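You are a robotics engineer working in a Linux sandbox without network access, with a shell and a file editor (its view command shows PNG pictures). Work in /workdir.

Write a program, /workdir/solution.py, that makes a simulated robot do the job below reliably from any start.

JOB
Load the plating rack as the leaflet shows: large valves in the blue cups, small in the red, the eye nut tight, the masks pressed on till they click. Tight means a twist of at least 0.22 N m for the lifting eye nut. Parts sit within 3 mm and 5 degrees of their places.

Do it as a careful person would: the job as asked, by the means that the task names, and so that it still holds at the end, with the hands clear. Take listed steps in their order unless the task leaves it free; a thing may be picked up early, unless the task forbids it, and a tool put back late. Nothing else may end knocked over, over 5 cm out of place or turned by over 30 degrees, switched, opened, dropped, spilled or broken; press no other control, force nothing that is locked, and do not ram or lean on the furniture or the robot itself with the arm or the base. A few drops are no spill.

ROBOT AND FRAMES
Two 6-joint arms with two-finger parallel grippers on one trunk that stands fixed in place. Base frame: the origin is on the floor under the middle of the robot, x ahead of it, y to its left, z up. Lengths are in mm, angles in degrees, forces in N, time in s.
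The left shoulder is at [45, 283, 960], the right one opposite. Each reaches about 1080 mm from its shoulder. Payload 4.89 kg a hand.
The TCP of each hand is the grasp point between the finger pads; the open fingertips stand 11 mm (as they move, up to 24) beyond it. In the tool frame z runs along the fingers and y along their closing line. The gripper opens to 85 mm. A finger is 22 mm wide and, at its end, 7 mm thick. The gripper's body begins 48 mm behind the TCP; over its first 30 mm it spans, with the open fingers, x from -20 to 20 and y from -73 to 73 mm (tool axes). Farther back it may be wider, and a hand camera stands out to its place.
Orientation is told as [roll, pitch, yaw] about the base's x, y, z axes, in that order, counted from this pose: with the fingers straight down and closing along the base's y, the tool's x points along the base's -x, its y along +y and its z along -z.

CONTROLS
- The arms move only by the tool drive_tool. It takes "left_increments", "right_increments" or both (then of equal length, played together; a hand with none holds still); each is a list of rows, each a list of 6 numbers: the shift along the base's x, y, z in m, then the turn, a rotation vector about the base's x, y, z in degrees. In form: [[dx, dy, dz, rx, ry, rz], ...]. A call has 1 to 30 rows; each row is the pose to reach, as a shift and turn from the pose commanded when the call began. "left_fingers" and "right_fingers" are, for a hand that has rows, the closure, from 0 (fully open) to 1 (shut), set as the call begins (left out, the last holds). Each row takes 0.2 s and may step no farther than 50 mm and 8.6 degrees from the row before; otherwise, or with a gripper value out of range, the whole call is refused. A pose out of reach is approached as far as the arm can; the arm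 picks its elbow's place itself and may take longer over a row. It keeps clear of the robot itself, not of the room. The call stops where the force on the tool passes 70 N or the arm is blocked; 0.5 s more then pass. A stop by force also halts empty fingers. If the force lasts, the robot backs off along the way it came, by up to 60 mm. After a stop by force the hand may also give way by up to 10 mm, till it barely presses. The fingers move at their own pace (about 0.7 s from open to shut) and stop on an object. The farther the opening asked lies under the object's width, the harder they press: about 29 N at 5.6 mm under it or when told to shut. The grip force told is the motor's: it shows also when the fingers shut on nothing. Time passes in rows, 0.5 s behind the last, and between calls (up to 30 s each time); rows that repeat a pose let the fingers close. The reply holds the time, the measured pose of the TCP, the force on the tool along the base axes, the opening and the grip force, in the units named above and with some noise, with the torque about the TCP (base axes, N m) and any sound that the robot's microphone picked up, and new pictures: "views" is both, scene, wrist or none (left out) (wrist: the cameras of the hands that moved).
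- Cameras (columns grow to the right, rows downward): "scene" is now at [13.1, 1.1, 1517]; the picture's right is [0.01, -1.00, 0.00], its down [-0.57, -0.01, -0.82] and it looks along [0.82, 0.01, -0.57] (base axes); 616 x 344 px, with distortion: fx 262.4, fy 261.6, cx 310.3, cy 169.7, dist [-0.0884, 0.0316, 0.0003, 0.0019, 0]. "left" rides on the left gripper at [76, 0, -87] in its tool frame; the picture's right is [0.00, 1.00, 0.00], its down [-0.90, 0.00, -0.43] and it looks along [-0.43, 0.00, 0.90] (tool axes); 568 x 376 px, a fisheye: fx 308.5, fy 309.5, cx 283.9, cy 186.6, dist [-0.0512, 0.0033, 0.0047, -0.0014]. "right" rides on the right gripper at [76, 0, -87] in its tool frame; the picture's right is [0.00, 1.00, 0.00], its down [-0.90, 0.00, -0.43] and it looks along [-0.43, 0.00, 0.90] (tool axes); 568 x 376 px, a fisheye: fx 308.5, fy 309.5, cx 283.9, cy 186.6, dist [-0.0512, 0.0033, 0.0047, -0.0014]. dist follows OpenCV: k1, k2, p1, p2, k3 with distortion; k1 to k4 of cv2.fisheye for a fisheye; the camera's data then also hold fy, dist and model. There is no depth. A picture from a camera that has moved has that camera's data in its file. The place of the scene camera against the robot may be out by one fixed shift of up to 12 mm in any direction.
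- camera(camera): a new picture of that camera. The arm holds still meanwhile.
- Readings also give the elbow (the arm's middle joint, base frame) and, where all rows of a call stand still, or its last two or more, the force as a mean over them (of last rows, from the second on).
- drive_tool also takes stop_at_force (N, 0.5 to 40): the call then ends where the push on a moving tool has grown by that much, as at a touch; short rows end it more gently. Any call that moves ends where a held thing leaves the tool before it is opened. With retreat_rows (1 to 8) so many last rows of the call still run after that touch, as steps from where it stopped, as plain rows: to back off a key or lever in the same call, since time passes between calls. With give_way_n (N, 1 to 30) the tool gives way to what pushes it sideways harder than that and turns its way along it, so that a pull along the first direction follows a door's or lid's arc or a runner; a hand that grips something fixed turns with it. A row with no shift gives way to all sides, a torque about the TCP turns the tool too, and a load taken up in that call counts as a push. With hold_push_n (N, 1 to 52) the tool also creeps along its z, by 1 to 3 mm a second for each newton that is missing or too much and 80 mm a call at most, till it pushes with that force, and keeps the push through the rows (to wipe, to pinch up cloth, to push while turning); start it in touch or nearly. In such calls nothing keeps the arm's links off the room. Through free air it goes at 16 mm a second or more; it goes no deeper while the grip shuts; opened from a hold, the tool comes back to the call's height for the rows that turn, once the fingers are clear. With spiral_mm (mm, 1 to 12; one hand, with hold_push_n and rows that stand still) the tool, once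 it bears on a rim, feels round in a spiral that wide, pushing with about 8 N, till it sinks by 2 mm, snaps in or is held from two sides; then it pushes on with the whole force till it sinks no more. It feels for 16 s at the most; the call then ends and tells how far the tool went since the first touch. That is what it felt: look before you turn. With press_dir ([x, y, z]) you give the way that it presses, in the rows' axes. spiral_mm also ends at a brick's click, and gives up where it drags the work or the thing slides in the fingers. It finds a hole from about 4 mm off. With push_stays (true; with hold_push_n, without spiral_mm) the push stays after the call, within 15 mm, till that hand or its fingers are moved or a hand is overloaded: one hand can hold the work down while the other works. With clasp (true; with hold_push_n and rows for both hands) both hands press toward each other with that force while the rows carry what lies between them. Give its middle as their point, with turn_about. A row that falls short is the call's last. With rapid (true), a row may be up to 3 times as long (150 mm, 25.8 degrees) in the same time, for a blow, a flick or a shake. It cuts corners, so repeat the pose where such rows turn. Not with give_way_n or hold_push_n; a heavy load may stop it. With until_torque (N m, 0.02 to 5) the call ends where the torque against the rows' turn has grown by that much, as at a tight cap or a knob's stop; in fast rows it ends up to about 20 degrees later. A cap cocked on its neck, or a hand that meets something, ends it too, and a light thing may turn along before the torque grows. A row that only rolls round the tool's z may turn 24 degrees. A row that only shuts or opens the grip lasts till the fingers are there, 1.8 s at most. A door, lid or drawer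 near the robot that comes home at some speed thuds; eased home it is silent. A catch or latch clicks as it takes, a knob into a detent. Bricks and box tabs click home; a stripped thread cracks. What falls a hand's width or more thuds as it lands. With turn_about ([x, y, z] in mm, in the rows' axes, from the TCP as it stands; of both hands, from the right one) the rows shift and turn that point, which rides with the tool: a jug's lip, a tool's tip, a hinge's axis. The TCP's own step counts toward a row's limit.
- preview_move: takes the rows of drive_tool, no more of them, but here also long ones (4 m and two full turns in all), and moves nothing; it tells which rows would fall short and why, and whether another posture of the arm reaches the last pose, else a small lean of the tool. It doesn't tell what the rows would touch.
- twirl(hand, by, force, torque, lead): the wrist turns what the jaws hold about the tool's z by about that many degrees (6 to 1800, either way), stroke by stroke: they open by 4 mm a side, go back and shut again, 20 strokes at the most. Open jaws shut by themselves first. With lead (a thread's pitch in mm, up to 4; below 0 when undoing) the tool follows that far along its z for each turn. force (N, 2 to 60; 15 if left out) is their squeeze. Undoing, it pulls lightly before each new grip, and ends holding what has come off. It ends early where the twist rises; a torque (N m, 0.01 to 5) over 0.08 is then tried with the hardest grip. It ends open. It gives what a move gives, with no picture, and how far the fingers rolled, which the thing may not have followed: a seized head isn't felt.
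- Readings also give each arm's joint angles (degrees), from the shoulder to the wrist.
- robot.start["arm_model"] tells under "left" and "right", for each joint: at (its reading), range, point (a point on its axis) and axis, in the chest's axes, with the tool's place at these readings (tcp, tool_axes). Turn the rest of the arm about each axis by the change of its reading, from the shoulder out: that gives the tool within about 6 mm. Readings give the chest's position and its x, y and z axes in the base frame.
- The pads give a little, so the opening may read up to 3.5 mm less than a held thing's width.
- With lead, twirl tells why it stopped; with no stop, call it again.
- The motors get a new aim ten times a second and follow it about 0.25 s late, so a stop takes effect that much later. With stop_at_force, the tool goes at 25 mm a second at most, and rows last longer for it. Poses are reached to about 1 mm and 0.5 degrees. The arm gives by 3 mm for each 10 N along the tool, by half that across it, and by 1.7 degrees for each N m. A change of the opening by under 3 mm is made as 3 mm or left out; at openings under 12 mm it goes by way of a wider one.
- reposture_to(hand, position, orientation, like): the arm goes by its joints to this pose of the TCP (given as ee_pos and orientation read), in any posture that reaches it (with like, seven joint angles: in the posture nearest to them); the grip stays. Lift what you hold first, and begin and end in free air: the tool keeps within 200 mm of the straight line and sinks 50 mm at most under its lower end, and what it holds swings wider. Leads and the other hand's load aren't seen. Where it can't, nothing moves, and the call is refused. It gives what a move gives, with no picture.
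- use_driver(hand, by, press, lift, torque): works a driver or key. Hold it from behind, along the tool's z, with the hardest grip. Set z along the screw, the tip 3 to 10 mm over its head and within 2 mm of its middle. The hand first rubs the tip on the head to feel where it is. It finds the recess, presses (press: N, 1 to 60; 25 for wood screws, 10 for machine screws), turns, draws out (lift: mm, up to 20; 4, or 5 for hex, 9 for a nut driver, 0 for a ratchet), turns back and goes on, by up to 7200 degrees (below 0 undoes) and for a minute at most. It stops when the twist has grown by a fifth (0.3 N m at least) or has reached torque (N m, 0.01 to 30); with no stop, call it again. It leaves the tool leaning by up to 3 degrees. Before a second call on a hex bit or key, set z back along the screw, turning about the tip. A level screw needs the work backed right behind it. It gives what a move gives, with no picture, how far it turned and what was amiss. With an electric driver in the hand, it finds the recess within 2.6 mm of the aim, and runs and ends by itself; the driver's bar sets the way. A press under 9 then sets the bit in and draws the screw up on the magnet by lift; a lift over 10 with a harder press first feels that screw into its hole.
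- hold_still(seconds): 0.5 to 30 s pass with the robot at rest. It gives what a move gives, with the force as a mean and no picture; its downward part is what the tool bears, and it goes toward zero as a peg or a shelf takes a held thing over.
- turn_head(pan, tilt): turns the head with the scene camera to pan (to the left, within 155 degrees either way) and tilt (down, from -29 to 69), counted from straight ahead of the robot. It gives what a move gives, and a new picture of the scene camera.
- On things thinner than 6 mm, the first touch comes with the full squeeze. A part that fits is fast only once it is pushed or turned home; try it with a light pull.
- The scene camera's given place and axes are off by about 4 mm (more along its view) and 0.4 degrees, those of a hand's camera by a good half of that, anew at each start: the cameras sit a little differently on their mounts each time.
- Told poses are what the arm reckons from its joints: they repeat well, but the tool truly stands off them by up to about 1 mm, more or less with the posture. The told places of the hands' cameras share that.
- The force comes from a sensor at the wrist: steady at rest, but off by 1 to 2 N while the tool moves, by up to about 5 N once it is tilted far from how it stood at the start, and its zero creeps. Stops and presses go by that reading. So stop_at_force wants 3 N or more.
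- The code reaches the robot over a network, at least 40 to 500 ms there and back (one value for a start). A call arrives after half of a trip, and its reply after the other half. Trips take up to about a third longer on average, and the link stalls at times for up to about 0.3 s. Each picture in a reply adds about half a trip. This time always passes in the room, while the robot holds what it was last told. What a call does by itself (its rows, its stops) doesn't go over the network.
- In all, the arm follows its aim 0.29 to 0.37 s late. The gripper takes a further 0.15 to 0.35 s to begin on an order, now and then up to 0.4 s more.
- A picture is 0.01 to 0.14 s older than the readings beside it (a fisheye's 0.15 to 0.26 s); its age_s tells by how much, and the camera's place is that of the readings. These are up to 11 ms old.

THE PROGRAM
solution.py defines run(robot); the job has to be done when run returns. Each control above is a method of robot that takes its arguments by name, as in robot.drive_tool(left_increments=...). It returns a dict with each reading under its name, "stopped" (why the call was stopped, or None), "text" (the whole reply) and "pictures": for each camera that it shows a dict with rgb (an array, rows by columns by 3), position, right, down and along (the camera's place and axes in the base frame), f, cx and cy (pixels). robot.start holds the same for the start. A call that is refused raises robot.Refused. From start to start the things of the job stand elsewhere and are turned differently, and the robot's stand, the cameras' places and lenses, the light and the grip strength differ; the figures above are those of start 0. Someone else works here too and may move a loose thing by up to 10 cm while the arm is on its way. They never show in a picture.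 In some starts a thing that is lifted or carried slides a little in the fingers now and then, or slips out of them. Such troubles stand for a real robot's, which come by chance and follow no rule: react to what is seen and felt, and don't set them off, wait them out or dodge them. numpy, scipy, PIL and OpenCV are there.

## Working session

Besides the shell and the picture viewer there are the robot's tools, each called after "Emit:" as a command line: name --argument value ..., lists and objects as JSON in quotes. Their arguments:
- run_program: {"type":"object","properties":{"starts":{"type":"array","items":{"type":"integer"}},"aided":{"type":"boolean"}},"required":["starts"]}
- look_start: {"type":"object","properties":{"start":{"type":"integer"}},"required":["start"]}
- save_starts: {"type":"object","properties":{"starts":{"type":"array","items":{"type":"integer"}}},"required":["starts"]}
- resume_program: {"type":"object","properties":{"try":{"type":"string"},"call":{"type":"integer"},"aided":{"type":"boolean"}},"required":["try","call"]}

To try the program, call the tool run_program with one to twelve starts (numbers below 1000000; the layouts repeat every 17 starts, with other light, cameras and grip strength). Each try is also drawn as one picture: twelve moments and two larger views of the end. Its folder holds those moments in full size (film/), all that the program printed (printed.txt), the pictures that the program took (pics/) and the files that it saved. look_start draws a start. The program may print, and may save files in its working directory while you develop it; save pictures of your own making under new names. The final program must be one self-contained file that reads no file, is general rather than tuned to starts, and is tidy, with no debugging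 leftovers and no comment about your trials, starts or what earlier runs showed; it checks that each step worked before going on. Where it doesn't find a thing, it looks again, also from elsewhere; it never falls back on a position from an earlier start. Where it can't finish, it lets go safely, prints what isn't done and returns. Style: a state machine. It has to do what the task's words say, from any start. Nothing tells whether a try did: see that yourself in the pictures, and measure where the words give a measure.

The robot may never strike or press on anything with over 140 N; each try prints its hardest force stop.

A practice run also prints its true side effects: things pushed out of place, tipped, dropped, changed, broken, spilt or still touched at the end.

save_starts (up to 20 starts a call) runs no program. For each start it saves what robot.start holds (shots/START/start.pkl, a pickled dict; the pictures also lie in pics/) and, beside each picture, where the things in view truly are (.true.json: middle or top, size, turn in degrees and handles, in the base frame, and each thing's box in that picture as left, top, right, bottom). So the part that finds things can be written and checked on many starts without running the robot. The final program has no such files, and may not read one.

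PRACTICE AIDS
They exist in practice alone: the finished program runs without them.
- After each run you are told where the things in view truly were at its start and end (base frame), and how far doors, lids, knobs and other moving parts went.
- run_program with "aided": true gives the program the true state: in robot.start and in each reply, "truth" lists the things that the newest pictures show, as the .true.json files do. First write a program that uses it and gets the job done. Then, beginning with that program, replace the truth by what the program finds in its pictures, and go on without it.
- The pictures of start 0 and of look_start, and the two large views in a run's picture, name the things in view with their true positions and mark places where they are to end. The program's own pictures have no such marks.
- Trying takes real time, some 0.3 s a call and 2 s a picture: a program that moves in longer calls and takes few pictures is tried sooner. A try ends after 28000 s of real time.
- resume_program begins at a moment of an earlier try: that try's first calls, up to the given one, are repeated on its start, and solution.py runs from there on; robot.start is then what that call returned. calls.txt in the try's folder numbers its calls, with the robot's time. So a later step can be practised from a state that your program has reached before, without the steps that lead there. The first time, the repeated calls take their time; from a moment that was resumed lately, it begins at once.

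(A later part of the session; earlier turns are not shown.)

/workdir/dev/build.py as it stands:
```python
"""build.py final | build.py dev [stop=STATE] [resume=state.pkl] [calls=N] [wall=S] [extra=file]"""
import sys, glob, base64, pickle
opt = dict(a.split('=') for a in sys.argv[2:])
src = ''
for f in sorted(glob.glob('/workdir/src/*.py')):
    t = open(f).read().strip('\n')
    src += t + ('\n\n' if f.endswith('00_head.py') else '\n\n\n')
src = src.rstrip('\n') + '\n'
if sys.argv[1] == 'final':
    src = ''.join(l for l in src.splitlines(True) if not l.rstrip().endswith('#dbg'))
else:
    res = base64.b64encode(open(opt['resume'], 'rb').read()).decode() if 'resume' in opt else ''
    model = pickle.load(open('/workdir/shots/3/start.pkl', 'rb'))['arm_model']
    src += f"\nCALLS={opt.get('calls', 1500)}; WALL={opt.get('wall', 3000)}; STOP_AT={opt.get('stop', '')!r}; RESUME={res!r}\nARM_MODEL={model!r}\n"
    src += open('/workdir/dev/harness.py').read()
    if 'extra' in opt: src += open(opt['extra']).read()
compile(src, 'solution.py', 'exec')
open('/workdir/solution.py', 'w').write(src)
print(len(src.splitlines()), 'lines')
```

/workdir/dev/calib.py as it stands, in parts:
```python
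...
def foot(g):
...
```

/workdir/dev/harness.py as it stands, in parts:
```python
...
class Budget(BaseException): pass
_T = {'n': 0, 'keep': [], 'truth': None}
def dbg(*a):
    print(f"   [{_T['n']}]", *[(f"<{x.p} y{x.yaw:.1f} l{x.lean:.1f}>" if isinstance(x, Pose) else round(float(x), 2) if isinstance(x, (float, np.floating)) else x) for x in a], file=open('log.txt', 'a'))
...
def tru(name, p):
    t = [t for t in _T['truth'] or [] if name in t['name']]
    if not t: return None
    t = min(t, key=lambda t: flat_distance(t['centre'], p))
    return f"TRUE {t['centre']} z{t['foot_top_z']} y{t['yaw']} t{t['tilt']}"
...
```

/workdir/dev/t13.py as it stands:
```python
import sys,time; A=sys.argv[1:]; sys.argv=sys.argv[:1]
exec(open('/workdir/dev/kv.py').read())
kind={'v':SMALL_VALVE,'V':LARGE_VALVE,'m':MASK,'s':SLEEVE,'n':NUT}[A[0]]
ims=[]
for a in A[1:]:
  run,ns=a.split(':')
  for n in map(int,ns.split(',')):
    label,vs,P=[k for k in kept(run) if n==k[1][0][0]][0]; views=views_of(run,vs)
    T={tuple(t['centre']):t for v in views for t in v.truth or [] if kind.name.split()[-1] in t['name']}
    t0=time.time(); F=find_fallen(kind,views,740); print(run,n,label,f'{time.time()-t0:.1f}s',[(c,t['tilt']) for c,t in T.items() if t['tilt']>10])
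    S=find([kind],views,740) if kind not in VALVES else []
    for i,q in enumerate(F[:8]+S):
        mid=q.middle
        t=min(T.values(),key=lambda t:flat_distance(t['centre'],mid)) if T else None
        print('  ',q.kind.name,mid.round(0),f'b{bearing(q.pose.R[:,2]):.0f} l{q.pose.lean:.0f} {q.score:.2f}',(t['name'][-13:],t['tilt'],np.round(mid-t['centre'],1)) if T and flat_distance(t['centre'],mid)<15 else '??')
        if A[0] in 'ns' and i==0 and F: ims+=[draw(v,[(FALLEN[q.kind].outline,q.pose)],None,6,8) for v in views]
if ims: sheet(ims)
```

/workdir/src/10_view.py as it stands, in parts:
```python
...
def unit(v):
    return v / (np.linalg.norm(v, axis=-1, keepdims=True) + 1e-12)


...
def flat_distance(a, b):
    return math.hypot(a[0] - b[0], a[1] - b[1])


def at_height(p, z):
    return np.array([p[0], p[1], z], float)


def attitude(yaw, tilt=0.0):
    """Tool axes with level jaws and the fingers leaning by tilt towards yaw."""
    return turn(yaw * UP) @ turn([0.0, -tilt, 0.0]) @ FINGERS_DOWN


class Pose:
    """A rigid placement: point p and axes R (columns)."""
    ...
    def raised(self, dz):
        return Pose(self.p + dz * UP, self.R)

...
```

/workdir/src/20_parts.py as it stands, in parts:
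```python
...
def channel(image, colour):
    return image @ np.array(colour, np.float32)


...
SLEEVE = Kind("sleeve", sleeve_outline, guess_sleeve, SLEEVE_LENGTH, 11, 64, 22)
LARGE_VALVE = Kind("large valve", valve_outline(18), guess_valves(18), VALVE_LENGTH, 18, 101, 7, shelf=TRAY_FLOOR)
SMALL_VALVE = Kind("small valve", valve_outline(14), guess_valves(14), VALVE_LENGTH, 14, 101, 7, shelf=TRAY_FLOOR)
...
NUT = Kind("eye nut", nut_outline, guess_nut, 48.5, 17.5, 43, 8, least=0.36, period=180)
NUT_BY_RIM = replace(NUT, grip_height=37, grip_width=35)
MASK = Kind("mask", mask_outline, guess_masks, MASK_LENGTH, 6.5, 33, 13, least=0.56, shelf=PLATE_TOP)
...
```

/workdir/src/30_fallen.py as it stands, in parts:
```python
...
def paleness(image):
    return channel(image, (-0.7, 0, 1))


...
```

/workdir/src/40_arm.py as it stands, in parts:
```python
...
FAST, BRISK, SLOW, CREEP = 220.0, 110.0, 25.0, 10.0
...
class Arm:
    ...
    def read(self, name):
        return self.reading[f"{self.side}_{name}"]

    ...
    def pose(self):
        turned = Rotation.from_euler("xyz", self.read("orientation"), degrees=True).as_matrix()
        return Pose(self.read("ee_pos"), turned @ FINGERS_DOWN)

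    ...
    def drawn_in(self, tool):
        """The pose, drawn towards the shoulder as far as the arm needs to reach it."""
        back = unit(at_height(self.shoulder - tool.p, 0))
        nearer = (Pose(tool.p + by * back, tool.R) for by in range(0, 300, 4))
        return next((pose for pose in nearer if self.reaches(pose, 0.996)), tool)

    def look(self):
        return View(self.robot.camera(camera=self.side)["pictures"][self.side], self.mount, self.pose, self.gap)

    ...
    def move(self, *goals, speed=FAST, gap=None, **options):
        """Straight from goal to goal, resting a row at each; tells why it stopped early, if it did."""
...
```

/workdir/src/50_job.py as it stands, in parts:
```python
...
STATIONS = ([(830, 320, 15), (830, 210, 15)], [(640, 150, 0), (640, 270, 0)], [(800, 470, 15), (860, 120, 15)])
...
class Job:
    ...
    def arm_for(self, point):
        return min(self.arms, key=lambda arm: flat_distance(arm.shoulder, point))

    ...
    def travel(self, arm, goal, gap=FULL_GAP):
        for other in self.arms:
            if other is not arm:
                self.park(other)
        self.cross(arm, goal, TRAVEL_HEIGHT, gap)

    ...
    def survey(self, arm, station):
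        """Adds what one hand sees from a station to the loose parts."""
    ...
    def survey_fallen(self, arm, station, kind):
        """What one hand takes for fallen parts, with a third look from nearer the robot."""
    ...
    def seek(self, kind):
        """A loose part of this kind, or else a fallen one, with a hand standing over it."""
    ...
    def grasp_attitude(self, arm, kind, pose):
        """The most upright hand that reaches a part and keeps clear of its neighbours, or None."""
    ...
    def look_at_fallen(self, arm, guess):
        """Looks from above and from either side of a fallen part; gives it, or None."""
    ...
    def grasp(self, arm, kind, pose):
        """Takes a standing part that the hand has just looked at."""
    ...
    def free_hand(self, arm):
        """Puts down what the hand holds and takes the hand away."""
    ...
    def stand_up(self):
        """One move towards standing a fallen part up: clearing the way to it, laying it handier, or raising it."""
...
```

View /workdir/pics/a.png

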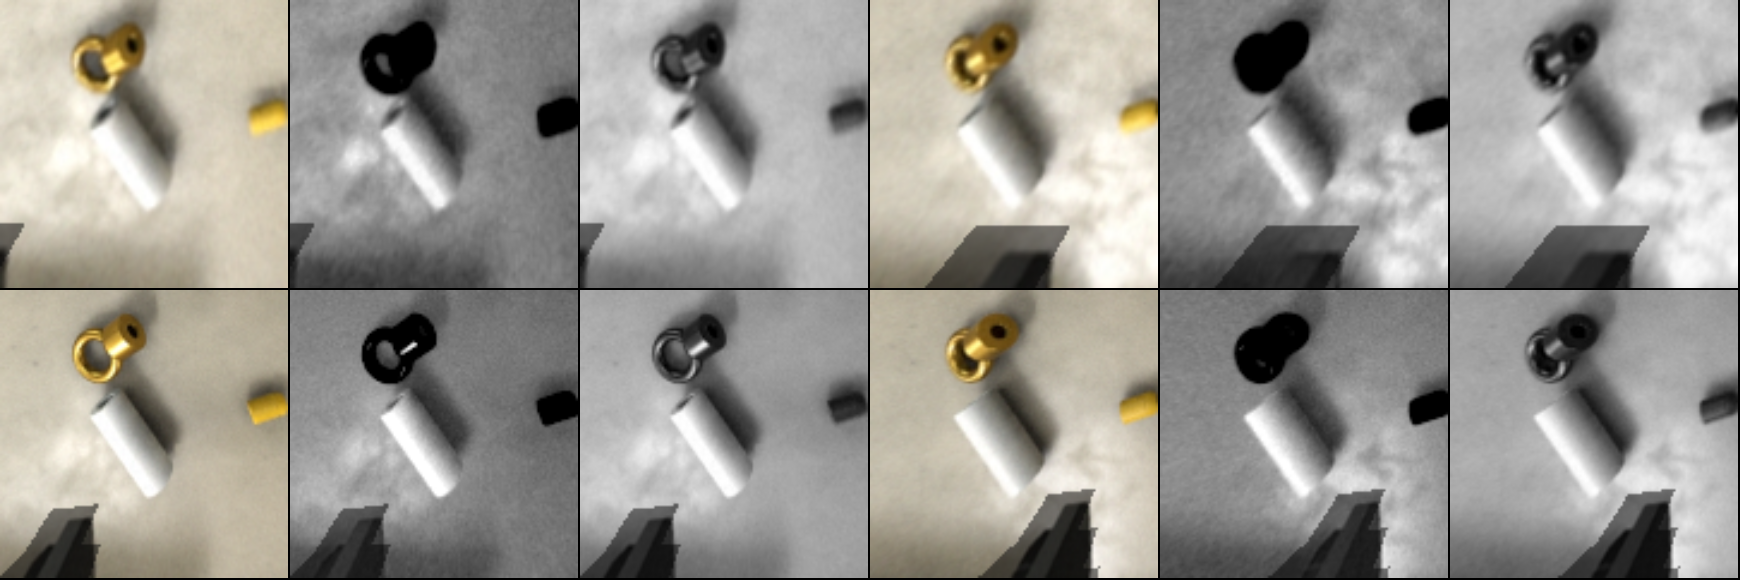

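```bash
cd /workdir && python - <<'E'
s=open('src/30_fallen.py').read()
s=s.replace('''    return channel(image, (-0.7, 0, 1))
''','''    blue = image[..., 2] / (image[..., 0] + 1)
    return np.clip(400 * (blue - np.median(blue)), 0, 50) * (image[..., 0] > 0.7 * np.median(image[..., 0]))
''')
open('src/30_fallen.py','w').write(s)
E
python dev/t13.py s 018_start9:147,156,164,172 | cut -c1-110
cat > dev/x_drop2.py <<'E'
def patch(job):
    """deliberate drops, each followed by the program's own recovery till the part stands again"""
    def drop(kind, rng):
        part = job.seek(kind); arm = job.arm
        if part.has_fallen: job.fallen = [part]; return
        job.grasp(arm, NUT_BY_RIM if kind is NUT and job.grasp_attitude(arm, kind, part.pose) is None else kind, part.pose)
        level = arm.aim.p[2] - 16 - part.pose.p[2] + arm.bench + (166 if kind is MASK else 131)
        up = arm.drawn_in(Pose(at_height(arm.aim.p, level), arm.aim.R))
        way = unit(at_height(job.foot.p - up.p, 0)); w = arm.width
        arm.move(up, speed=BRISK)
        if flat_distance(up.p, job.foot.p) < 330 and up.p[0] < 740:
            far = arm.drawn_in(Pose([rng.uniform(820, 900), arm.outward * rng.uniform(160, 300), level], up.R)); arm.move(far, speed=BRISK); up = far
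            way = unit(at_height(job.foot.p - up.p, 0))
        s = rng.uniform(-30, max(-29, flat_distance(up.p, job.foot.p) - SHORT))
        arm.move(arm.drawn_in(Pose(up.p + s * way, up.R)), speed=BRISK); arm.kind = None
        arm.move(Pose(up.p + (s + 70) * way, up.R), speed=BRISK, gap=w + 6)
        job.travel(arm, Pose([830, arm.outward * 260, arm.bench + 235], attitude(0, 15))); arm.look()
        dbg('DROP', kind.name, f'carry {s:.0f}', part.pose, [(t['name'][-10:], t['centre'], t['tilt']) for t in _T['truth'] if t['tilt'] > 3])
    def mend(kind):
        arm = job.arm
        job.survey(arm, STATIONS[0])
        for station in STATIONS:
            if not job.fallen: job.fallen = job.survey_fallen(arm, station, kind)
            for _ in range(10):
                if not job.fallen: break
                try:
                    guess = job.fallen.pop(0); job.arm = job.arm_for(guess.middle)
                    part = job.look_at_fallen(job.arm, guess)
                    if part:
                        job.fallen = [part]; job.stand_up()
                        if not job.fallen:
                            job.arm.move(job.arm.aim.raised(60)); job.arm.look()
                            dbg('STOOD', job.loose[0].pose, tru(kind.name.split()[-1], job.loose[0].pose.p)); job.loose.append(job.loose.pop(0)); return
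                except Trouble as t:
                    dbg('TROUBLE', t); job.free_hand(job.arm)
            if kind is not NUT and not [t for t in _T['truth'] if t['tilt'] > 30 and kind.name.split()[-1] in t['name']]: break
        dbg('NOT STOOD')
    def exp():
        rng = np.random.default_rng(int(job.foot.yaw * 100) % 1000 + SEED)
        for kind in DROPS:
            try: drop(kind, rng); mend(kind)
            except Trouble as t:
                dbg('TROUBLE', t); job.free_hand(job.arm)
        raise Budget()
    Job.pick = lambda self: exp()
SHORT=170; SEED=1
DROPS=(MASK, LARGE_VALVE, MASK, SMALL_VALVE, NUT, LARGE_VALVE, MASK, SLEEVE)
E
python dev/build.py dev calls=800 wall=2400 extra=dev/x_drop2.py
```

```text
018_start9 147 fallen survey 2.8s [((1007.0, -394.0, 751.0), 90)]
   sleeve [1009. -394.  751.] b32 l93 0.74 ('spacer sleeve', 90, array([1.8, 0.4, 0.1]))
   sleeve [1011. -642.  760.] b0 l90 0.58 ??
   sleeve [ 941. -188.  769.] b0 l0 0.42 ??
018_start9 156 fallen close 2.8s [((1007.0, -394.0, 751.0), 90)]
   sleeve [1006. -393.  753.] b34 l92 0.80 ('spacer sleeve', 90, array([-0.6,  1.3,  1.6]))
018_start9 164 fallen close 2.6s [((1007.0, -394.0, 751.0), 90)]
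   sleeve [1007. -393.  751.] b35 l90 0.76 ('spacer sleeve', 90, array([0.5, 0.8, 0.3]))
018_start9 172 fallen close 2.7s [((1007.0, -394.0, 751.0), 90)]
1842 lines
```

Emit:
run_program --starts '[9,3]' --aided true

```text
start 9: the program ran to its end; ended at 1532 s after 800 calls; force stops 0; side effects: none; picture: runs/019_start9/film.png
truly, at the start (base frame, mm): plating rack foot middle [873.0, 9.0, 798.0], turned -94.0 degrees; unplated intake valve middle [835.0, 339.0, 796.0], turned -81.0 degrees; unplated exhaust valve middle [851.0, 233.0, 796.0], turned -81.0 degrees; unplated intake valve middle [902.0, 295.0, 796.0], turned -81.0 degrees; unplated exhaust valve middle [843.0, 286.0, 796.0], turned -81.0 degrees; unplated intake valve middle [859.0, 179.0, 796.0], turned -81.0 degrees; unplated exhaust valve middle [894.0, 348.0, 796.0], turned -81.0 degrees; unplated intake valve middle [911.0, 242.0, 796.0], turned -81.0 degrees; unplated exhaust valve middle [919.0, 188.0, 796.0], turned -81.0 degrees; spacer sleeve middle [871.0, -340.0, 769.0], turned -70.0 degrees; stem spider middle [982.0, -193.0, 757.0], turned -83.0 degrees; tip mask middle [834.0, -155.0, 759.0], turned -94.0 degrees; tip mask middle [839.0, -206.0, 759.0], turned -88.0 degrees; tip mask middle [841.0, -242.0, 759.0], turned -85.0 degrees; tip mask middle [835.0, -275.0, 759.0], turned -90.0 degrees; tip mask middle [864.0, -155.0, 759.0], turned -98.0 degrees
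truly, at the end (base frame, mm): plating rack foot middle [689.0, -1.0, 798.0], turned -95.0 degrees; unplated intake valve middle [835.0, 339.0, 796.0], turned -81.0 degrees; unplated exhaust valve middle [859.0, 278.0, 753.0], turned 91.0 degrees; unplated intake valve middle [626.0, 350.0, 792.0], turned -101.0 degrees; unplated exhaust valve middle [843.0, 286.0, 796.0], turned -81.0 degrees; unplated intake valve middle [859.0, 179.0, 796.0], turned -81.0 degrees; unplated exhaust valve middle [894.0, 348.0, 796.0], turned -81.0 degrees; unplated intake valve middle [675.0, 421.0, 792.0], turned -72.0 degrees; unplated exhaust valve middle [676.0, 280.0, 792.0], turned -67.0 degrees; spacer sleeve middle [871.0, -340.0, 769.0], turned -70.0 degrees; stem spider middle [982.0, -193.0, 757.0], turned -83.0 degrees; tip mask middle [731.0, -389.0, 747.0], turned -106.0 degrees; tip mask middle [686.0, -280.0, 746.0], turned -90.0 degrees; tip mask middle [841.0, -242.0, 759.0], turned -85.0 degrees; tip mask middle [835.0, -275.0, 759.0], turned -90.0 degrees; tip mask middle [864.0, -155.0, 759.0], turned -98.0 degrees
BUDGET/STOP
calls 801 wall 1831

start 3: the program ran to its end; ended at 1409 s after 800 calls; force stops 0; side effects: none; picture: runs/019_start3/film.png
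truly, at the start (base frame, mm): plating rack foot middle [900.0, 0.0, 798.0], turned -84.0 degrees; unplated intake valve middle [882.0, 364.0, 796.0], turned -120.0 degrees; unplated exhaust valve middle [828.0, 271.0, 796.0], turned -120.0 degrees; unplated intake valve middle [907.0, 288.0, 796.0], turned -120.0 degrees; unplated exhaust valve middle [855.0, 318.0, 796.0], turned -120.0 degrees; unplated intake valve middle [801.0, 224.0, 796.0], turned -120.0 degrees; unplated exhaust valve middle [934.0, 334.0, 796.0], turned -120.0 degrees; unplated intake valve middle [880.0, 241.0, 796.0], turned -120.0 degrees; unplated exhaust valve middle [853.0, 194.0, 796.0], turned -120.0 degrees; spacer sleeve middle [847.0, -341.0, 769.0], turned -103.0 degrees; stem spider middle [980.0, -190.0, 757.0], turned -92.0 degrees; tip mask middle [826.0, -155.0, 759.0], turned -86.0 degrees; tip mask middle [842.0, -185.0, 759.0], turned -91.0 degrees; tip mask middle [841.0, -214.0, 759.0], turned -88.0 degrees; tip mask middle [844.0, -273.0, 759.0], turned -96.0 degrees; tip mask middle [881.0, -143.0, 759.0], turned -86.0 degrees
truly, at the end (base frame, mm): plating rack foot middle [687.0, -1.0, 798.0], turned -83.0 degrees; unplated intake valve middle [882.0, 364.0, 796.0], turned -120.0 degrees; unplated exhaust valve middle [828.0, 271.0, 796.0], turned -120.0 degrees; unplated intake valve middle [907.0, 288.0, 796.0], turned -120.0 degrees; unplated exhaust valve middle [855.0, 318.0, 796.0], turned -120.0 degrees; unplated intake valve middle [801.0, 224.0, 796.0], turned -120.0 degrees; unplated exhaust valve middle [934.0, 334.0, 796.0], turned -120.0 degrees; unplated intake valve middle [880.0, 241.0, 796.0], turned -120.0 degrees; unplated exhaust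 valve middle [853.0, 194.0, 796.0], turned -120.0 degrees; spacer sleeve middle [847.0, -341.0, 769.0], turned -103.0 degrees; stem spider middle [980.0, -190.0, 757.0], turned -92.0 degrees; tip mask middle [1056.0, -11.0, 747.0], turned 16.0 degrees; tip mask middle [842.0, -185.0, 759.0], turned -91.0 degrees; tip mask middle [862.0, -208.0, 759.0], turned -88.0 degrees; tip mask middle [844.0, -273.0, 759.0], turned -96.0 degrees; tip mask middle [881.0, -143.0, 759.0], turned -86.0 degrees
BUDGET/STOP
calls 801 wall 1476
```

```bash
cd /workdir; for r in 019_start9 019_start3; do echo == $r; grep -E "DROP|fallen|pinch|aside|set down|STOOD|TROUBLE" runs/$r/log.txt | sed 's/  */ /g; s/\[ /[/g; s/ \]/]/g' | cut -c1-190 | head -90; done
```

```text
== 019_start9
 [15] set down over [-0.1 0.2 -0.85] [-2.8 -1. -6.9]
 [65] DROP mask carry -11 <[834.13 -154.11 749.] y0.0 l0.0> [('tip mask', [731.0, -389.0, 747.0], 90)]
 [75] fallen mask [868.8 -151.44 751.48] 87.85 0.64 TRUE [864.0, -155.0, 759.0] z[748.0, 771.0] y-98.0 t0
 [93] fallen mask [864.99 -154.48 757.89] 89.33 0.68 TRUE [864.0, -155.0, 759.0] z[748.0, 771.0] y-98.0 t0
 [93] fallen mask [876.68 -194.18 758.31] 88.68 0.65 TRUE [839.0, -206.0, 759.0] z[748.0, 771.0] y-88.0 t0
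 [93] fallen mask [842.4 -205.85 755.68] 88.73 0.65 TRUE [839.0, -206.0, 759.0] z[748.0, 771.0] y-88.0 t0
 [135] NOT STOOD
 [154] DROP large valve carry 33 <[901.82 293.64 744.7] y0.0 l0.0> [('aust valve', [884.0, 243.0, 766.0], 80), ('take valve', [919.0, 269.0, 767.0], 84), ('tip mask', [731.0, -389.0, 747.0],
 [164] fallen small valve [882.55 241.34 768.44] 80.48 0.59 TRUE [884.0, 243.0, 766.0] z[741.0, 792.0] y-72.0 t80
 [164] fallen small valve [908.28 245.56 762.07] 86.7 0.43 TRUE [914.0, 243.0, 796.0] z[744.0, 848.0] y-84.0 t0
 [164] fallen large valve [928.7 297.27 774.15] 72.48 0.38 TRUE [919.0, 269.0, 767.0] z[742.0, 792.0] y113.0 t84
 [175] close fallen small valve [884.34 241.67 766.47] 18.77 81.31 0.45 TRUE [884.0, 243.0, 766.0] z[741.0, 792.0] y-72.0 t80
 [175] close fallen small valve [924.94 283.32 770.76] 71.41 71.39 0.32 TRUE [919.0, 269.0, 767.0] z[742.0, 792.0] y113.0 t84
 [175] pinch (120, (45, 7), 19, 15, 2) (121, (60, 7), 19, 0, 2) (122, (60, 7), 19, 5, 2)
 [185] aside <[675. 280. 740.7] y15.0 l0.0> <[674.89 279.82 842.] y180.0 l174.8> 230
 [191] set down over [0.21 -0.22 -0.1] [0.8 0.2 1.4]
 [205] close fallen small valve [883.96 241.82 767.38] 19.15 80.64 0.47 TRUE [884.0, 243.0, 766.0] z[741.0, 792.0] y-72.0 t80
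 [205] close fallen small valve [862.91 229.93 749.19] 19.74 95.11 0.31 TRUE [884.0, 243.0, 766.0] z[741.0, 792.0] y-72.0 t80
 [205] pinch (80, (45, 7), 19, 15, 1) (82, (60, 7), 19, 5, 1) (84, (60, 7), 19, 10, 1)
 [215] aside <[675. 420. 740.7] y12.0 l0.0> <[675.2 419.65 841.9] y180.0 l175.1> 230
 [221] set down over [-0.1 0.55 0.] [0.5 0.5 1.4]
 [235] close fallen large valve [893.94 279.74 754.69] 59.88 98.12 0.56 TRUE [894.0, 281.0, 755.0] z[728.0, 782.0] y-29.0 t98
 [235] close fallen small valve [859.24 277.14 750.39] 42.73 98.55 0.35 TRUE [859.0, 278.0, 753.0] z[732.0, 773.0] y90.0 t96
 [235] pinch (46, (60, 7), -120, 5, 0) (48, (45, 7), 60, 15, 0) (48, (45, 7), -120, 15, 0)
 [240] pinch over [-0.32 -0.55 -0.65] [0.3 0. 0.4]
 [242] aside <[625. 490. 758.7] y-74.7 l98.0> <[609.33 547.71 767.94] y105.0 l175.2> 150
 [248] set down over [-0.03 0.19 -0.84] [0.4 -0.1 1.9]
 [262] close fallen large valve [611.1 539.22 750.7] 103.54 99.33 0.53 TRUE [611.0, 540.0, 751.0] z[722.0, 779.0] y16.0 t98
 [262] pinch (14, (45, 7), 104, 45, 0) (15, (45, 7), 104, 50, 0) (16, (33, 7), 104, 45, 0)
 [267] pinch over [0.39 0.14 -0.3] [1. -0.5 0.5]
 [269] aside <[625. 350. 740.7] y-0.2 l0.0> <[605.9 349.73 791.75] y179.9 l125.7> 180
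 [275] set down over [0.2 0.07 -0.75] [2.9 0.1 0.9]
 [279] STOOD <[625. 350. 740.7] y-0.2 l0.0> TRUE [626.0, 350.0, 792.0] z[740.0, 844.0] y-101.0 t0
 [295] DROP mask carry 22 <[838.91 -204.94 749.] y0.0 l0.0> [('aust valve', [859.0, 278.0, 753.0], 96), ('tip mask', [731.0, -389.0, 747.0], 90), ('tip mask', [748.0, -172.0, 747.0], 90)]
 [305] fallen mask [868.73 -151.6 752.12] 87.69 0.64 TRUE [864.0, -155.0, 759.0] z[748.0, 771.0] y-98.0 t0
 [323] fallen mask [836.32 -274.67 757.59] 87.49 0.71 TRUE [835.0, -275.0, 759.0] z[748.0, 771.0] y-90.0 t0
 [323] fallen mask [750.25 -171.42 747.4] 94.87 0.7 TRUE [748.0, -172.0, 747.0] z[739.0, 754.0] y-91.0 t90
 [323] fallen mask [865.65 -154.66 757.24] 89.35 0.69 TRUE [864.0, -155.0, 759.0] z[748.0, 771.0] y-98.0 t0
 [346] close fallen mask [747.66 -170.98 747.54] 178.86 91.43 0.73 TRUE [748.0, -172.0, 747.0] z[739.0, 754.0] y-91.0 t90
 [346] pinch (35, (16, 13), -1, 0, 0) (36, (16, 13), -1, 5, 0) (36, (16, 13), -1, 5, 0)
 [351] pinch over [-0.16 -0.11 0.05] [0.5 0.1 0.1]
 [353] aside <[675. -280. 747.5] y60.0 l90.0> <[682.84 -266.41 766.27] y60.0 l178.6> 100
 [359] set down over [0.26 -0.39 -0.07] [0.3 0.1 0.7]
 [373] close fallen mask [680.27 -269.13 748.23] 59.5 90.21 0.74 TRUE [680.0, -271.0, 747.0] z[739.0, 754.0] y150.0 t90
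 [373] pinch (35, (16, 13), 59, 0, 0) (35, (16, 13), -121, 0, 0) (36, (16, 13), 59, 5, 0)
 [378] pinch over [-0.46 -0.25 0.17] [1.1 0.6 -0.7]
 [380] aside <[675. -280. 747.5] y-0.2 l90.0> <[690.48 -279.79 766.29] y-180.0 l179.7> 100
 [386] set down over [-0.08 0.09 0.61] [0.8 0.4 0.2]
 [400] close fallen mask [685.4 -277.31 747.17] -0.54 88.29 0.72 TRUE [685.0, -279.0, 747.0] z[740.0, 754.0] y90.0 t90
 [400] pinch (35, (16, 13), -1, 0, 0) (36, (16, 13), -1, 5, 0) (36, (16, 13), -1, 5, 0)
 [405] pinch over [0.2 -0.15 -0.12] [0.7 0.7 -0.3]
 [407] aside <[675. -280. 747.5] y-0.1 l90.0> <[691.76 -280.19 765.98] y-180.0 l178.2> 100
 [413] set down over [-0.16 -0.11 -0.18] [0.8 0.1 0.2]
 [427] close fallen mask [686.49 -278.95 747.81] -0.26 89.35 0.74 TRUE [686.0, -280.0, 746.0] z[739.0, 754.0] y90.0 t90
 [427] pinch (35, (16, 13), 0, 0, 0) (36, (16, 13), 0, 5, 0) (36, (16, 13), 0, 5, 0)
 [432] pinch over [0.31 0.07 -0.48] [0.5 -0.1 0.2]
 [434] aside <[675. -280. 747.5] y0.0 l90.0> <[691.52 -280.02 765.74] y180.0 l179.4> 100
 [440] set down over [0.28 -0.18 0.36] [0.9 0.7 -0.3]
 [454] close fallen mask [686.49 -279.22 747.92] -0.63 89.73 0.76 TRUE [687.0, -281.0, 746.0] z[739.0, 754.0] y90.0 t90
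 [454] pinch (35, (16, 13), -1, 0, 0) (36, (16, 13), -1, 5, 0) (36, (16, 13), -1, 5, 0)
 [459] pinch over [-0.29 -0.13 -0.26] [0.7 0.5 -0.6]
 [461] aside <[675. -280. 747.5] y-0.0 l90.0> <[690.8 -280.14 765.76] y180.0 l179.8> 100
 [467] set down over [0. -0.16 0.04] [0.4 0.7 -0.1]
 [481] close fallen mask [686.59 -280.01 747.62] -0.33 89.49 0.72 TRUE [687.0, -281.0, 747.0] z[740.0, 754.0] y90.0 t90
 [481] pinch (35, (16, 13), 0, 0, 0) (36, (16, 13), 0, 5, 0) (36, (16, 13), 0, 5, 0)
 [486] pinch over [0.01 -0.46 0.22] [0.9 -0.7 -0.4]
 [488] aside <[675. -280. 747.5] y-0.0 l90.0> <[691.18 -280.47 766.33] y180.0 l179.4> 100
 [494] set down over [0.32 -0.13 -0.03] [0.9 -0.4 0.7]
 [508] close fallen mask [686.76 -278.04 747.83] 0.07 89.19 0.77 TRUE [687.0, -280.0, 747.0] z[740.0, 753.0] y90.0 t90
 [508] pinch (35, (16, 13), 0, 0, 0) (36, (16, 13), 0, 5, 0) (36, (16, 13), 0, 5, 0)
 [513] pinch over [-0.06 0.23 -0.11] [0.9 0.3 -0.2]
 [515] aside <[675. -280. 747.5] y-0.0 l90.0> <[691.2 -279.78 765.91] y180.0 l179.2> 100
 [521] set down over [0.2 0.28 0.59] [1.1 0.9 0.2]
 [535] close fallen mask [686.72 -278.51 747.91] -0.25 89.45 0.75 TRUE [687.0, -280.0, 747.0] z[739.0, 754.0] y90.0 t90
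 [535] pinch (35, (16, 13), 0, 0, 0) (36, (16, 13), 0, 5, 0) (36, (16, 13), 0, 5, 0)
 [540] pinch over [-0.32 0.13 0.23] [0.4 0. -0.1]
 [542] aside <[675. -280. 747.5] y0.0 l90.0> <[690.96 -279.96 766.55] y180.0 l179.3> 100
 [548] set down over [0.44 -0.14 0.55] [1.3 -0.3 0.6]
 [562] close fallen mask [686.58 -279.78 747.55] -0.51 89.86 0.76 TRUE [686.0, -281.0, 747.0] z[740.0, 753.0] y90.0 t90
 [562] pinch (35, (16, 13), -1, 0, 0) (36, (16, 13), -1, 5, 0) (36, (16, 13), -1, 5, 0)
 [567] pinch over [-0.28 0.12 -0.48] [1.4 0.7 -0.9]
 [569] aside <[675. -280. 747.5] y-0.1 l90.0> <[690.76 -280.01 765.64] y-180.0 l179.7> 100
 [575] set down over [0.44 -0.09 0.06] [1.5 -0.1 0.7]
 [589] close fallen mask [686.67 -279.67 747.76] -0.17 89.52 0.76 TRUE [687.0, -281.0, 747.0] z[740.0, 753.0] y90.0 t90
 [589] pinch (35, (16, 13), 0, 0, 0) (36, (16, 13), 0, 5, 0) (36, (16, 13), 0, 5, 0)
 [594] pinch over [-0.17 -0.12 -0.42] [1.1 -0.1 -0.2]
 [596] aside <[675. -280. 747.5] y0.0 l90.0> <[690.98 -280.11 765.7] y180.0 l179.5> 100
 [602] set down over [0.32 -0.19 0.4] [1. 0. 0.5]
 [616] close fallen mask [685.77 -273.46 747.39] -0.34 88.81 0.77 TRUE [686.0, -275.0, 747.0] z[737.0, 756.0] y90.0 t90
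 [616] pinch (35, (16, 13), 0, 0, 0) (36, (16, 13), 0, 5, 0) (36, (16, 13), 0, 5, 0)
== 019_start3
 [15] set down over [0. -0.3 -1.14] [1.7 -1.9 -11.8]
 [64] DROP mask carry -27 <[824.87 -155.97 748.4] y0.0 l0.0> [('tip mask', [1037.0, -16.0, 747.0], 90)]
 [86] fallen mask [1055.79 -11.75 748.7] 90.54 0.62 TRUE [1056.0, -11.0, 747.0] z[737.0, 756.0] y16.0 t90
 [97] close fallen mask [1055.74 -12.01 746.23] -74.49 88.58 0.83 TRUE [1056.0, -11.0, 747.0] z[737.0, 756.0] y16.0 t90
 [97] TROUBLE the fallen mask is out of reach
 [110] close fallen mask [1055.8 -12.01 746.65] -72.65 90.18 0.75 TRUE [1056.0, -11.0, 747.0] z[737.0, 756.0] y16.0 t90
 [110] TROUBLE the fallen mask is out of reach
 [123] close fallen mask [1057.99 -10.99 745.18] -75.68 88.89 0.74 TRUE [1056.0, -11.0, 747.0] z[737.0, 756.0] y16.0 t90
 [123] TROUBLE the fallen mask is out of reach
 [136] close fallen mask [1056.29 -11.53 746.15] -74.8 89.41 0.82 TRUE [1056.0, -11.0, 747.0] z[737.0, 756.0] y16.0 t90
 [136] TROUBLE the fallen mask is out of reach
 [149] close fallen mask [1055.41 -12.15 746.37] -70.81 90.91 0.77 TRUE [1056.0, -11.0, 747.0] z[737.0, 756.0] y16.0 t90
 [149] pinch (187, (11.5, 23.0), 19, 55, 0)
 [154] pinch over [1.57 0.56 11.8] [2.1 -4.5 1.5]
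 [167] close fallen mask [1056.3 -11.63 745.82] -74.08 89.59 0.82 TRUE [1056.0, -11.0, 747.0] z[737.0, 756.0] y16.0 t90
 [167] TROUBLE the fallen mask is out of reach
 [180] close fallen mask [1056.4 -11.67 746.03] -74.16 89.32 0.83 TRUE [1056.0, -11.0, 747.0] z[737.0, 756.0] y16.0 t90
 [180] TROUBLE the fallen mask is out of reach
 [193] close fallen mask [1055.98 -11.85 746.23] -73.87 89.42 0.75 TRUE [1056.0, -11.0, 747.0] z[737.0, 756.0] y16.0 t90
 [193] TROUBLE the fallen mask is out of reach
 [206] close fallen mask [1054.74 -12.12 747.1] -70.67 91.12 0.78 TRUE [1056.0, -11.0, 747.0] z[737.0, 756.0] y16.0 t90
 [206] pinch (245, (11.5, 23.0), 19, 55, 0)
 [211] pinch over [1.54 0.06 11.37] [2. -4.7 1.7]
 [224] close fallen mask [1055.88 -11.92 746.38] -73.07 89.74 0.75 TRUE [1056.0, -11.0, 747.0] z[737.0, 756.0] y16.0 t90
 [224] TROUBLE the fallen mask is out of reach
 [226] NOT STOOD
 [237] close fallen mask [1054.74 -12.12 746.94] -68.59 91.79 0.78 TRUE [1056.0, -11.0, 747.0] z[737.0, 756.0] y16.0 t90
 [253] close fallen mask [1055.73 -12.11 746.16] -73.2 90.81 0.75 TRUE [1056.0, -11.0, 747.0] z[737.0, 756.0] y16.0 t90
 [253] TROUBLE the fallen mask is out of reach
 [266] close fallen mask [1055.71 -11.82 746.27] -72.68 90.14 0.84 TRUE [1056.0, -11.0, 747.0] z[737.0, 756.0] y16.0 t90
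 [266] TROUBLE the fallen mask is out of reach
 [279] close fallen mask [1055.18 -12.08 746.64] -71.98 90.74 0.81 TRUE [1056.0, -11.0, 747.0] z[737.0, 756.0] y16.0 t90
 [279] pinch (306, (11.5, 23.0), 18, 55, 0)
 [284] pinch over [1.48 0.29 11.73] [2.3 -5.4 1.6]
 [297] close fallen mask [1054.89 -12.25 746.86] -70.98 90.47 0.79 TRUE [1056.0, -11.0, 747.0] z[737.0, 756.0] y16.0 t90
 [297] pinch (366, (11.5, 23.0), 19, 55, 0)
 [302] TROUBLE the arm fell short of its aim
 [305] TROUBLE the arm fell short of its aim
 [317] close fallen mask [1055.06 -12.2 746.72] -70.44 90.74 0.73 TRUE [1056.0, -11.0, 747.0] z[737.0, 756.0] y16.0 t90
 [333] close fallen mask [1056.08 -11.74 746.2] -73.18 89.97 0.76 TRUE [1056.0, -11.0, 747.0] z[737.0, 756.0] y16.0 t90
 [333] TROUBLE the fallen mask is out of reach
 [346] close fallen mask [1056.36 -11.54 745.99] -73.82 89.52 0.8 TRUE [1056.0, -11.0, 747.0] z[737.0, 756.0] y16.0 t90
 [346] TROUBLE the fallen mask is out of reach
 [359] close fallen mask [1056.25 -11.66 746.09] -73.35 89.92 0.82 TRUE [1056.0, -11.0, 747.0] z[737.0, 756.0] y16.0 t90
 [359] TROUBLE the fallen mask is out of reach
 [372] close fallen mask [1055.54 -11.91 746.36] -71.61 90.83 0.81 TRUE [1056.0, -11.0, 747.0] z[737.0, 756.0] y16.0 t90
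 [372] TROUBLE the fallen mask is out of reach
 [385] close fallen mask [1056.32 -11.67 746.06] -73.97 89.32 0.82 TRUE [1056.0, -11.0, 747.0] z[737.0, 756.0] y16.0 t90
 [385] TROUBLE the fallen mask is out of reach
 [398] close fallen mask [1055.28 -12.07 746.5] -73.17 90.79 0.74 TRUE [1056.0, -11.0, 747.0] z[737.0, 756.0] y16.0 t90
 [398] TROUBLE the fallen mask is out of reach
 [411] close fallen mask [1055.11 -12.34 746.81] -71.16 90.63 0.75 TRUE [1056.0, -11.0, 747.0] z[737.0, 756.0] y16.0 t90
 [411] pinch (426, (11.5, 23.0), 19, 55, 0)
 [416] pinch over [1.4 0.49 10.56] [2.6 -5. 2.2]
 [429] close fallen mask [1056.6 -11.37 745.87] -74.23 89.27 0.81 TRUE [1056.0, -11.0, 747.0] z[737.0, 756.0] y16.0 t90
 [429] TROUBLE the fallen mask is out of reach
 [442] close fallen mask [1055.13 -12.06 746.89] -70.59 91.35 0.74 TRUE [1056.0, -11.0, 747.0] z[737.0, 756.0] y16.0 t90
 [442] pinch (486, (11.5, 23.0), 19, 55, 0)
 [447] pinch over [1.44 0.11 11.38] [2.1 -5.2 1.4]
 [460] close fallen mask [1054.94 -12.18 746.98] -69.59 91.72 0.71 TRUE [1056.0, -11.0, 747.0] z[737.0, 756.0] y16.0 t90
 [460] pinch (545, (11.5, 23.0), 20, 55, 0)
 [465] pinch over [1.47 -0.18 8.9] [1.4 -5.1 1.6]
 [478] close fallen mask [1056.1 -11.82 746.16] -72.92 90.13 0.79 TRUE [1056.0, -11.0, 747.0] z[737.0, 756.0] y16.0 t90
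 [478] TROUBLE the fallen mask is out of reach
 [491] close fallen mask [1055.91 -11.95 746.32] -73.94 90.27 0.79 TRUE [1056.0, -11.0, 747.0] z[737.0, 756.0] y16.0 t90
 [491] TROUBLE the fallen mask is out of reach
 [504] close fallen mask [1055.87 -11.84 746.27] -71.69 90.42 0.68 TRUE [1056.0, -11.0, 747.0] z[737.0, 756.0] y16.0 t90
 [504] TROUBLE the fallen mask is out of reach
 [517] close fallen mask [1056.2 -11.82 746.01] -73.97 89.98 0.79 TRUE [1056.0, -11.0, 747.0] z[737.0, 756.0] y16.0 t90
 [517] TROUBLE the fallen mask is out of reach
 [530] close fallen mask [1056.34 -11.63 745.9] -73.63 89.9 0.8 TRUE [1056.0, -11.0, 747.0] z[737.0, 756.0] y16.0 t90
 [530] TROUBLE the fallen mask is out of reach
 [543] close fallen mask [1055.22 -11.9 746.84] -70.83 91.1 0.79 TRUE [1056.0, -11.0, 747.0] z[737.0, 756.0] y16.0 t90
 [543] pinch (606, (11.5, 23.0), 19, 55, 0)
 [548] pinch over [1.77 0.41 9.94] [2.1 -5.1 1.6]
 [561] close fallen mask [1055.13 -12.26 746.72] -72.22 90.11 0.75 TRUE [1056.0, -11.0, 747.0] z[737.0, 756.0] y16.0 t90
 [561] pinch (666, (11.5, 23.0), 18, 55, 0)
 [566] pinch over [0.94 0.22 9.95] [1.7 -5. 1.8]
 [579] close fallen mask [1056.06 -11.72 746.15] -73.06 89.62 0.8 TRUE [1056.0, -11.0, 747.0] z[737.0, 756.0] y16.0 t90
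 [579] TROUBLE the fallen mask is out of reach
 [592] close fallen mask [1056.26 -11.63 746.07] -73.88 90.1 0.78 TRUE [1056.0, -11.0, 747.0] z[737.0, 756.0] y16.0 t90
 [592] TROUBLE the fallen mask is out of reach
 [605] close fallen mask [1055.76 -11.83 746.19] -72.52 90.74 0.69 TRUE [1056.0, -11.0, 747.0] z[737.0, 756.0] y16.0 t90
 [605] TROUBLE the fallen mask is out of reach
 [618] close fallen mask [1056.23 -11.6 746.28] -73.17 89.57 0.78 TRUE [1056.0, -11.0, 747.0] z[737.0, 756.0] y16.0 t90
 [618] TROUBLE the fallen mask is out of reach
 [631] close fallen mask [1055.8 -12.08 746.44] -72.89 89.4 0.76 TRUE [1056.0, -11.0, 747.0] z[737.0, 756.0] y16.0 t90
 [631] TROUBLE the fallen mask is out of reach
 [644] close fallen mask [1056.28 -11.58 746.08] -73.95 89.41 0.78 TRUE [1056.0, -11.0, 747.0] z[737.0, 756.0] y16.0 t90
 [644] TROUBLE the fallen mask is out of reach
```

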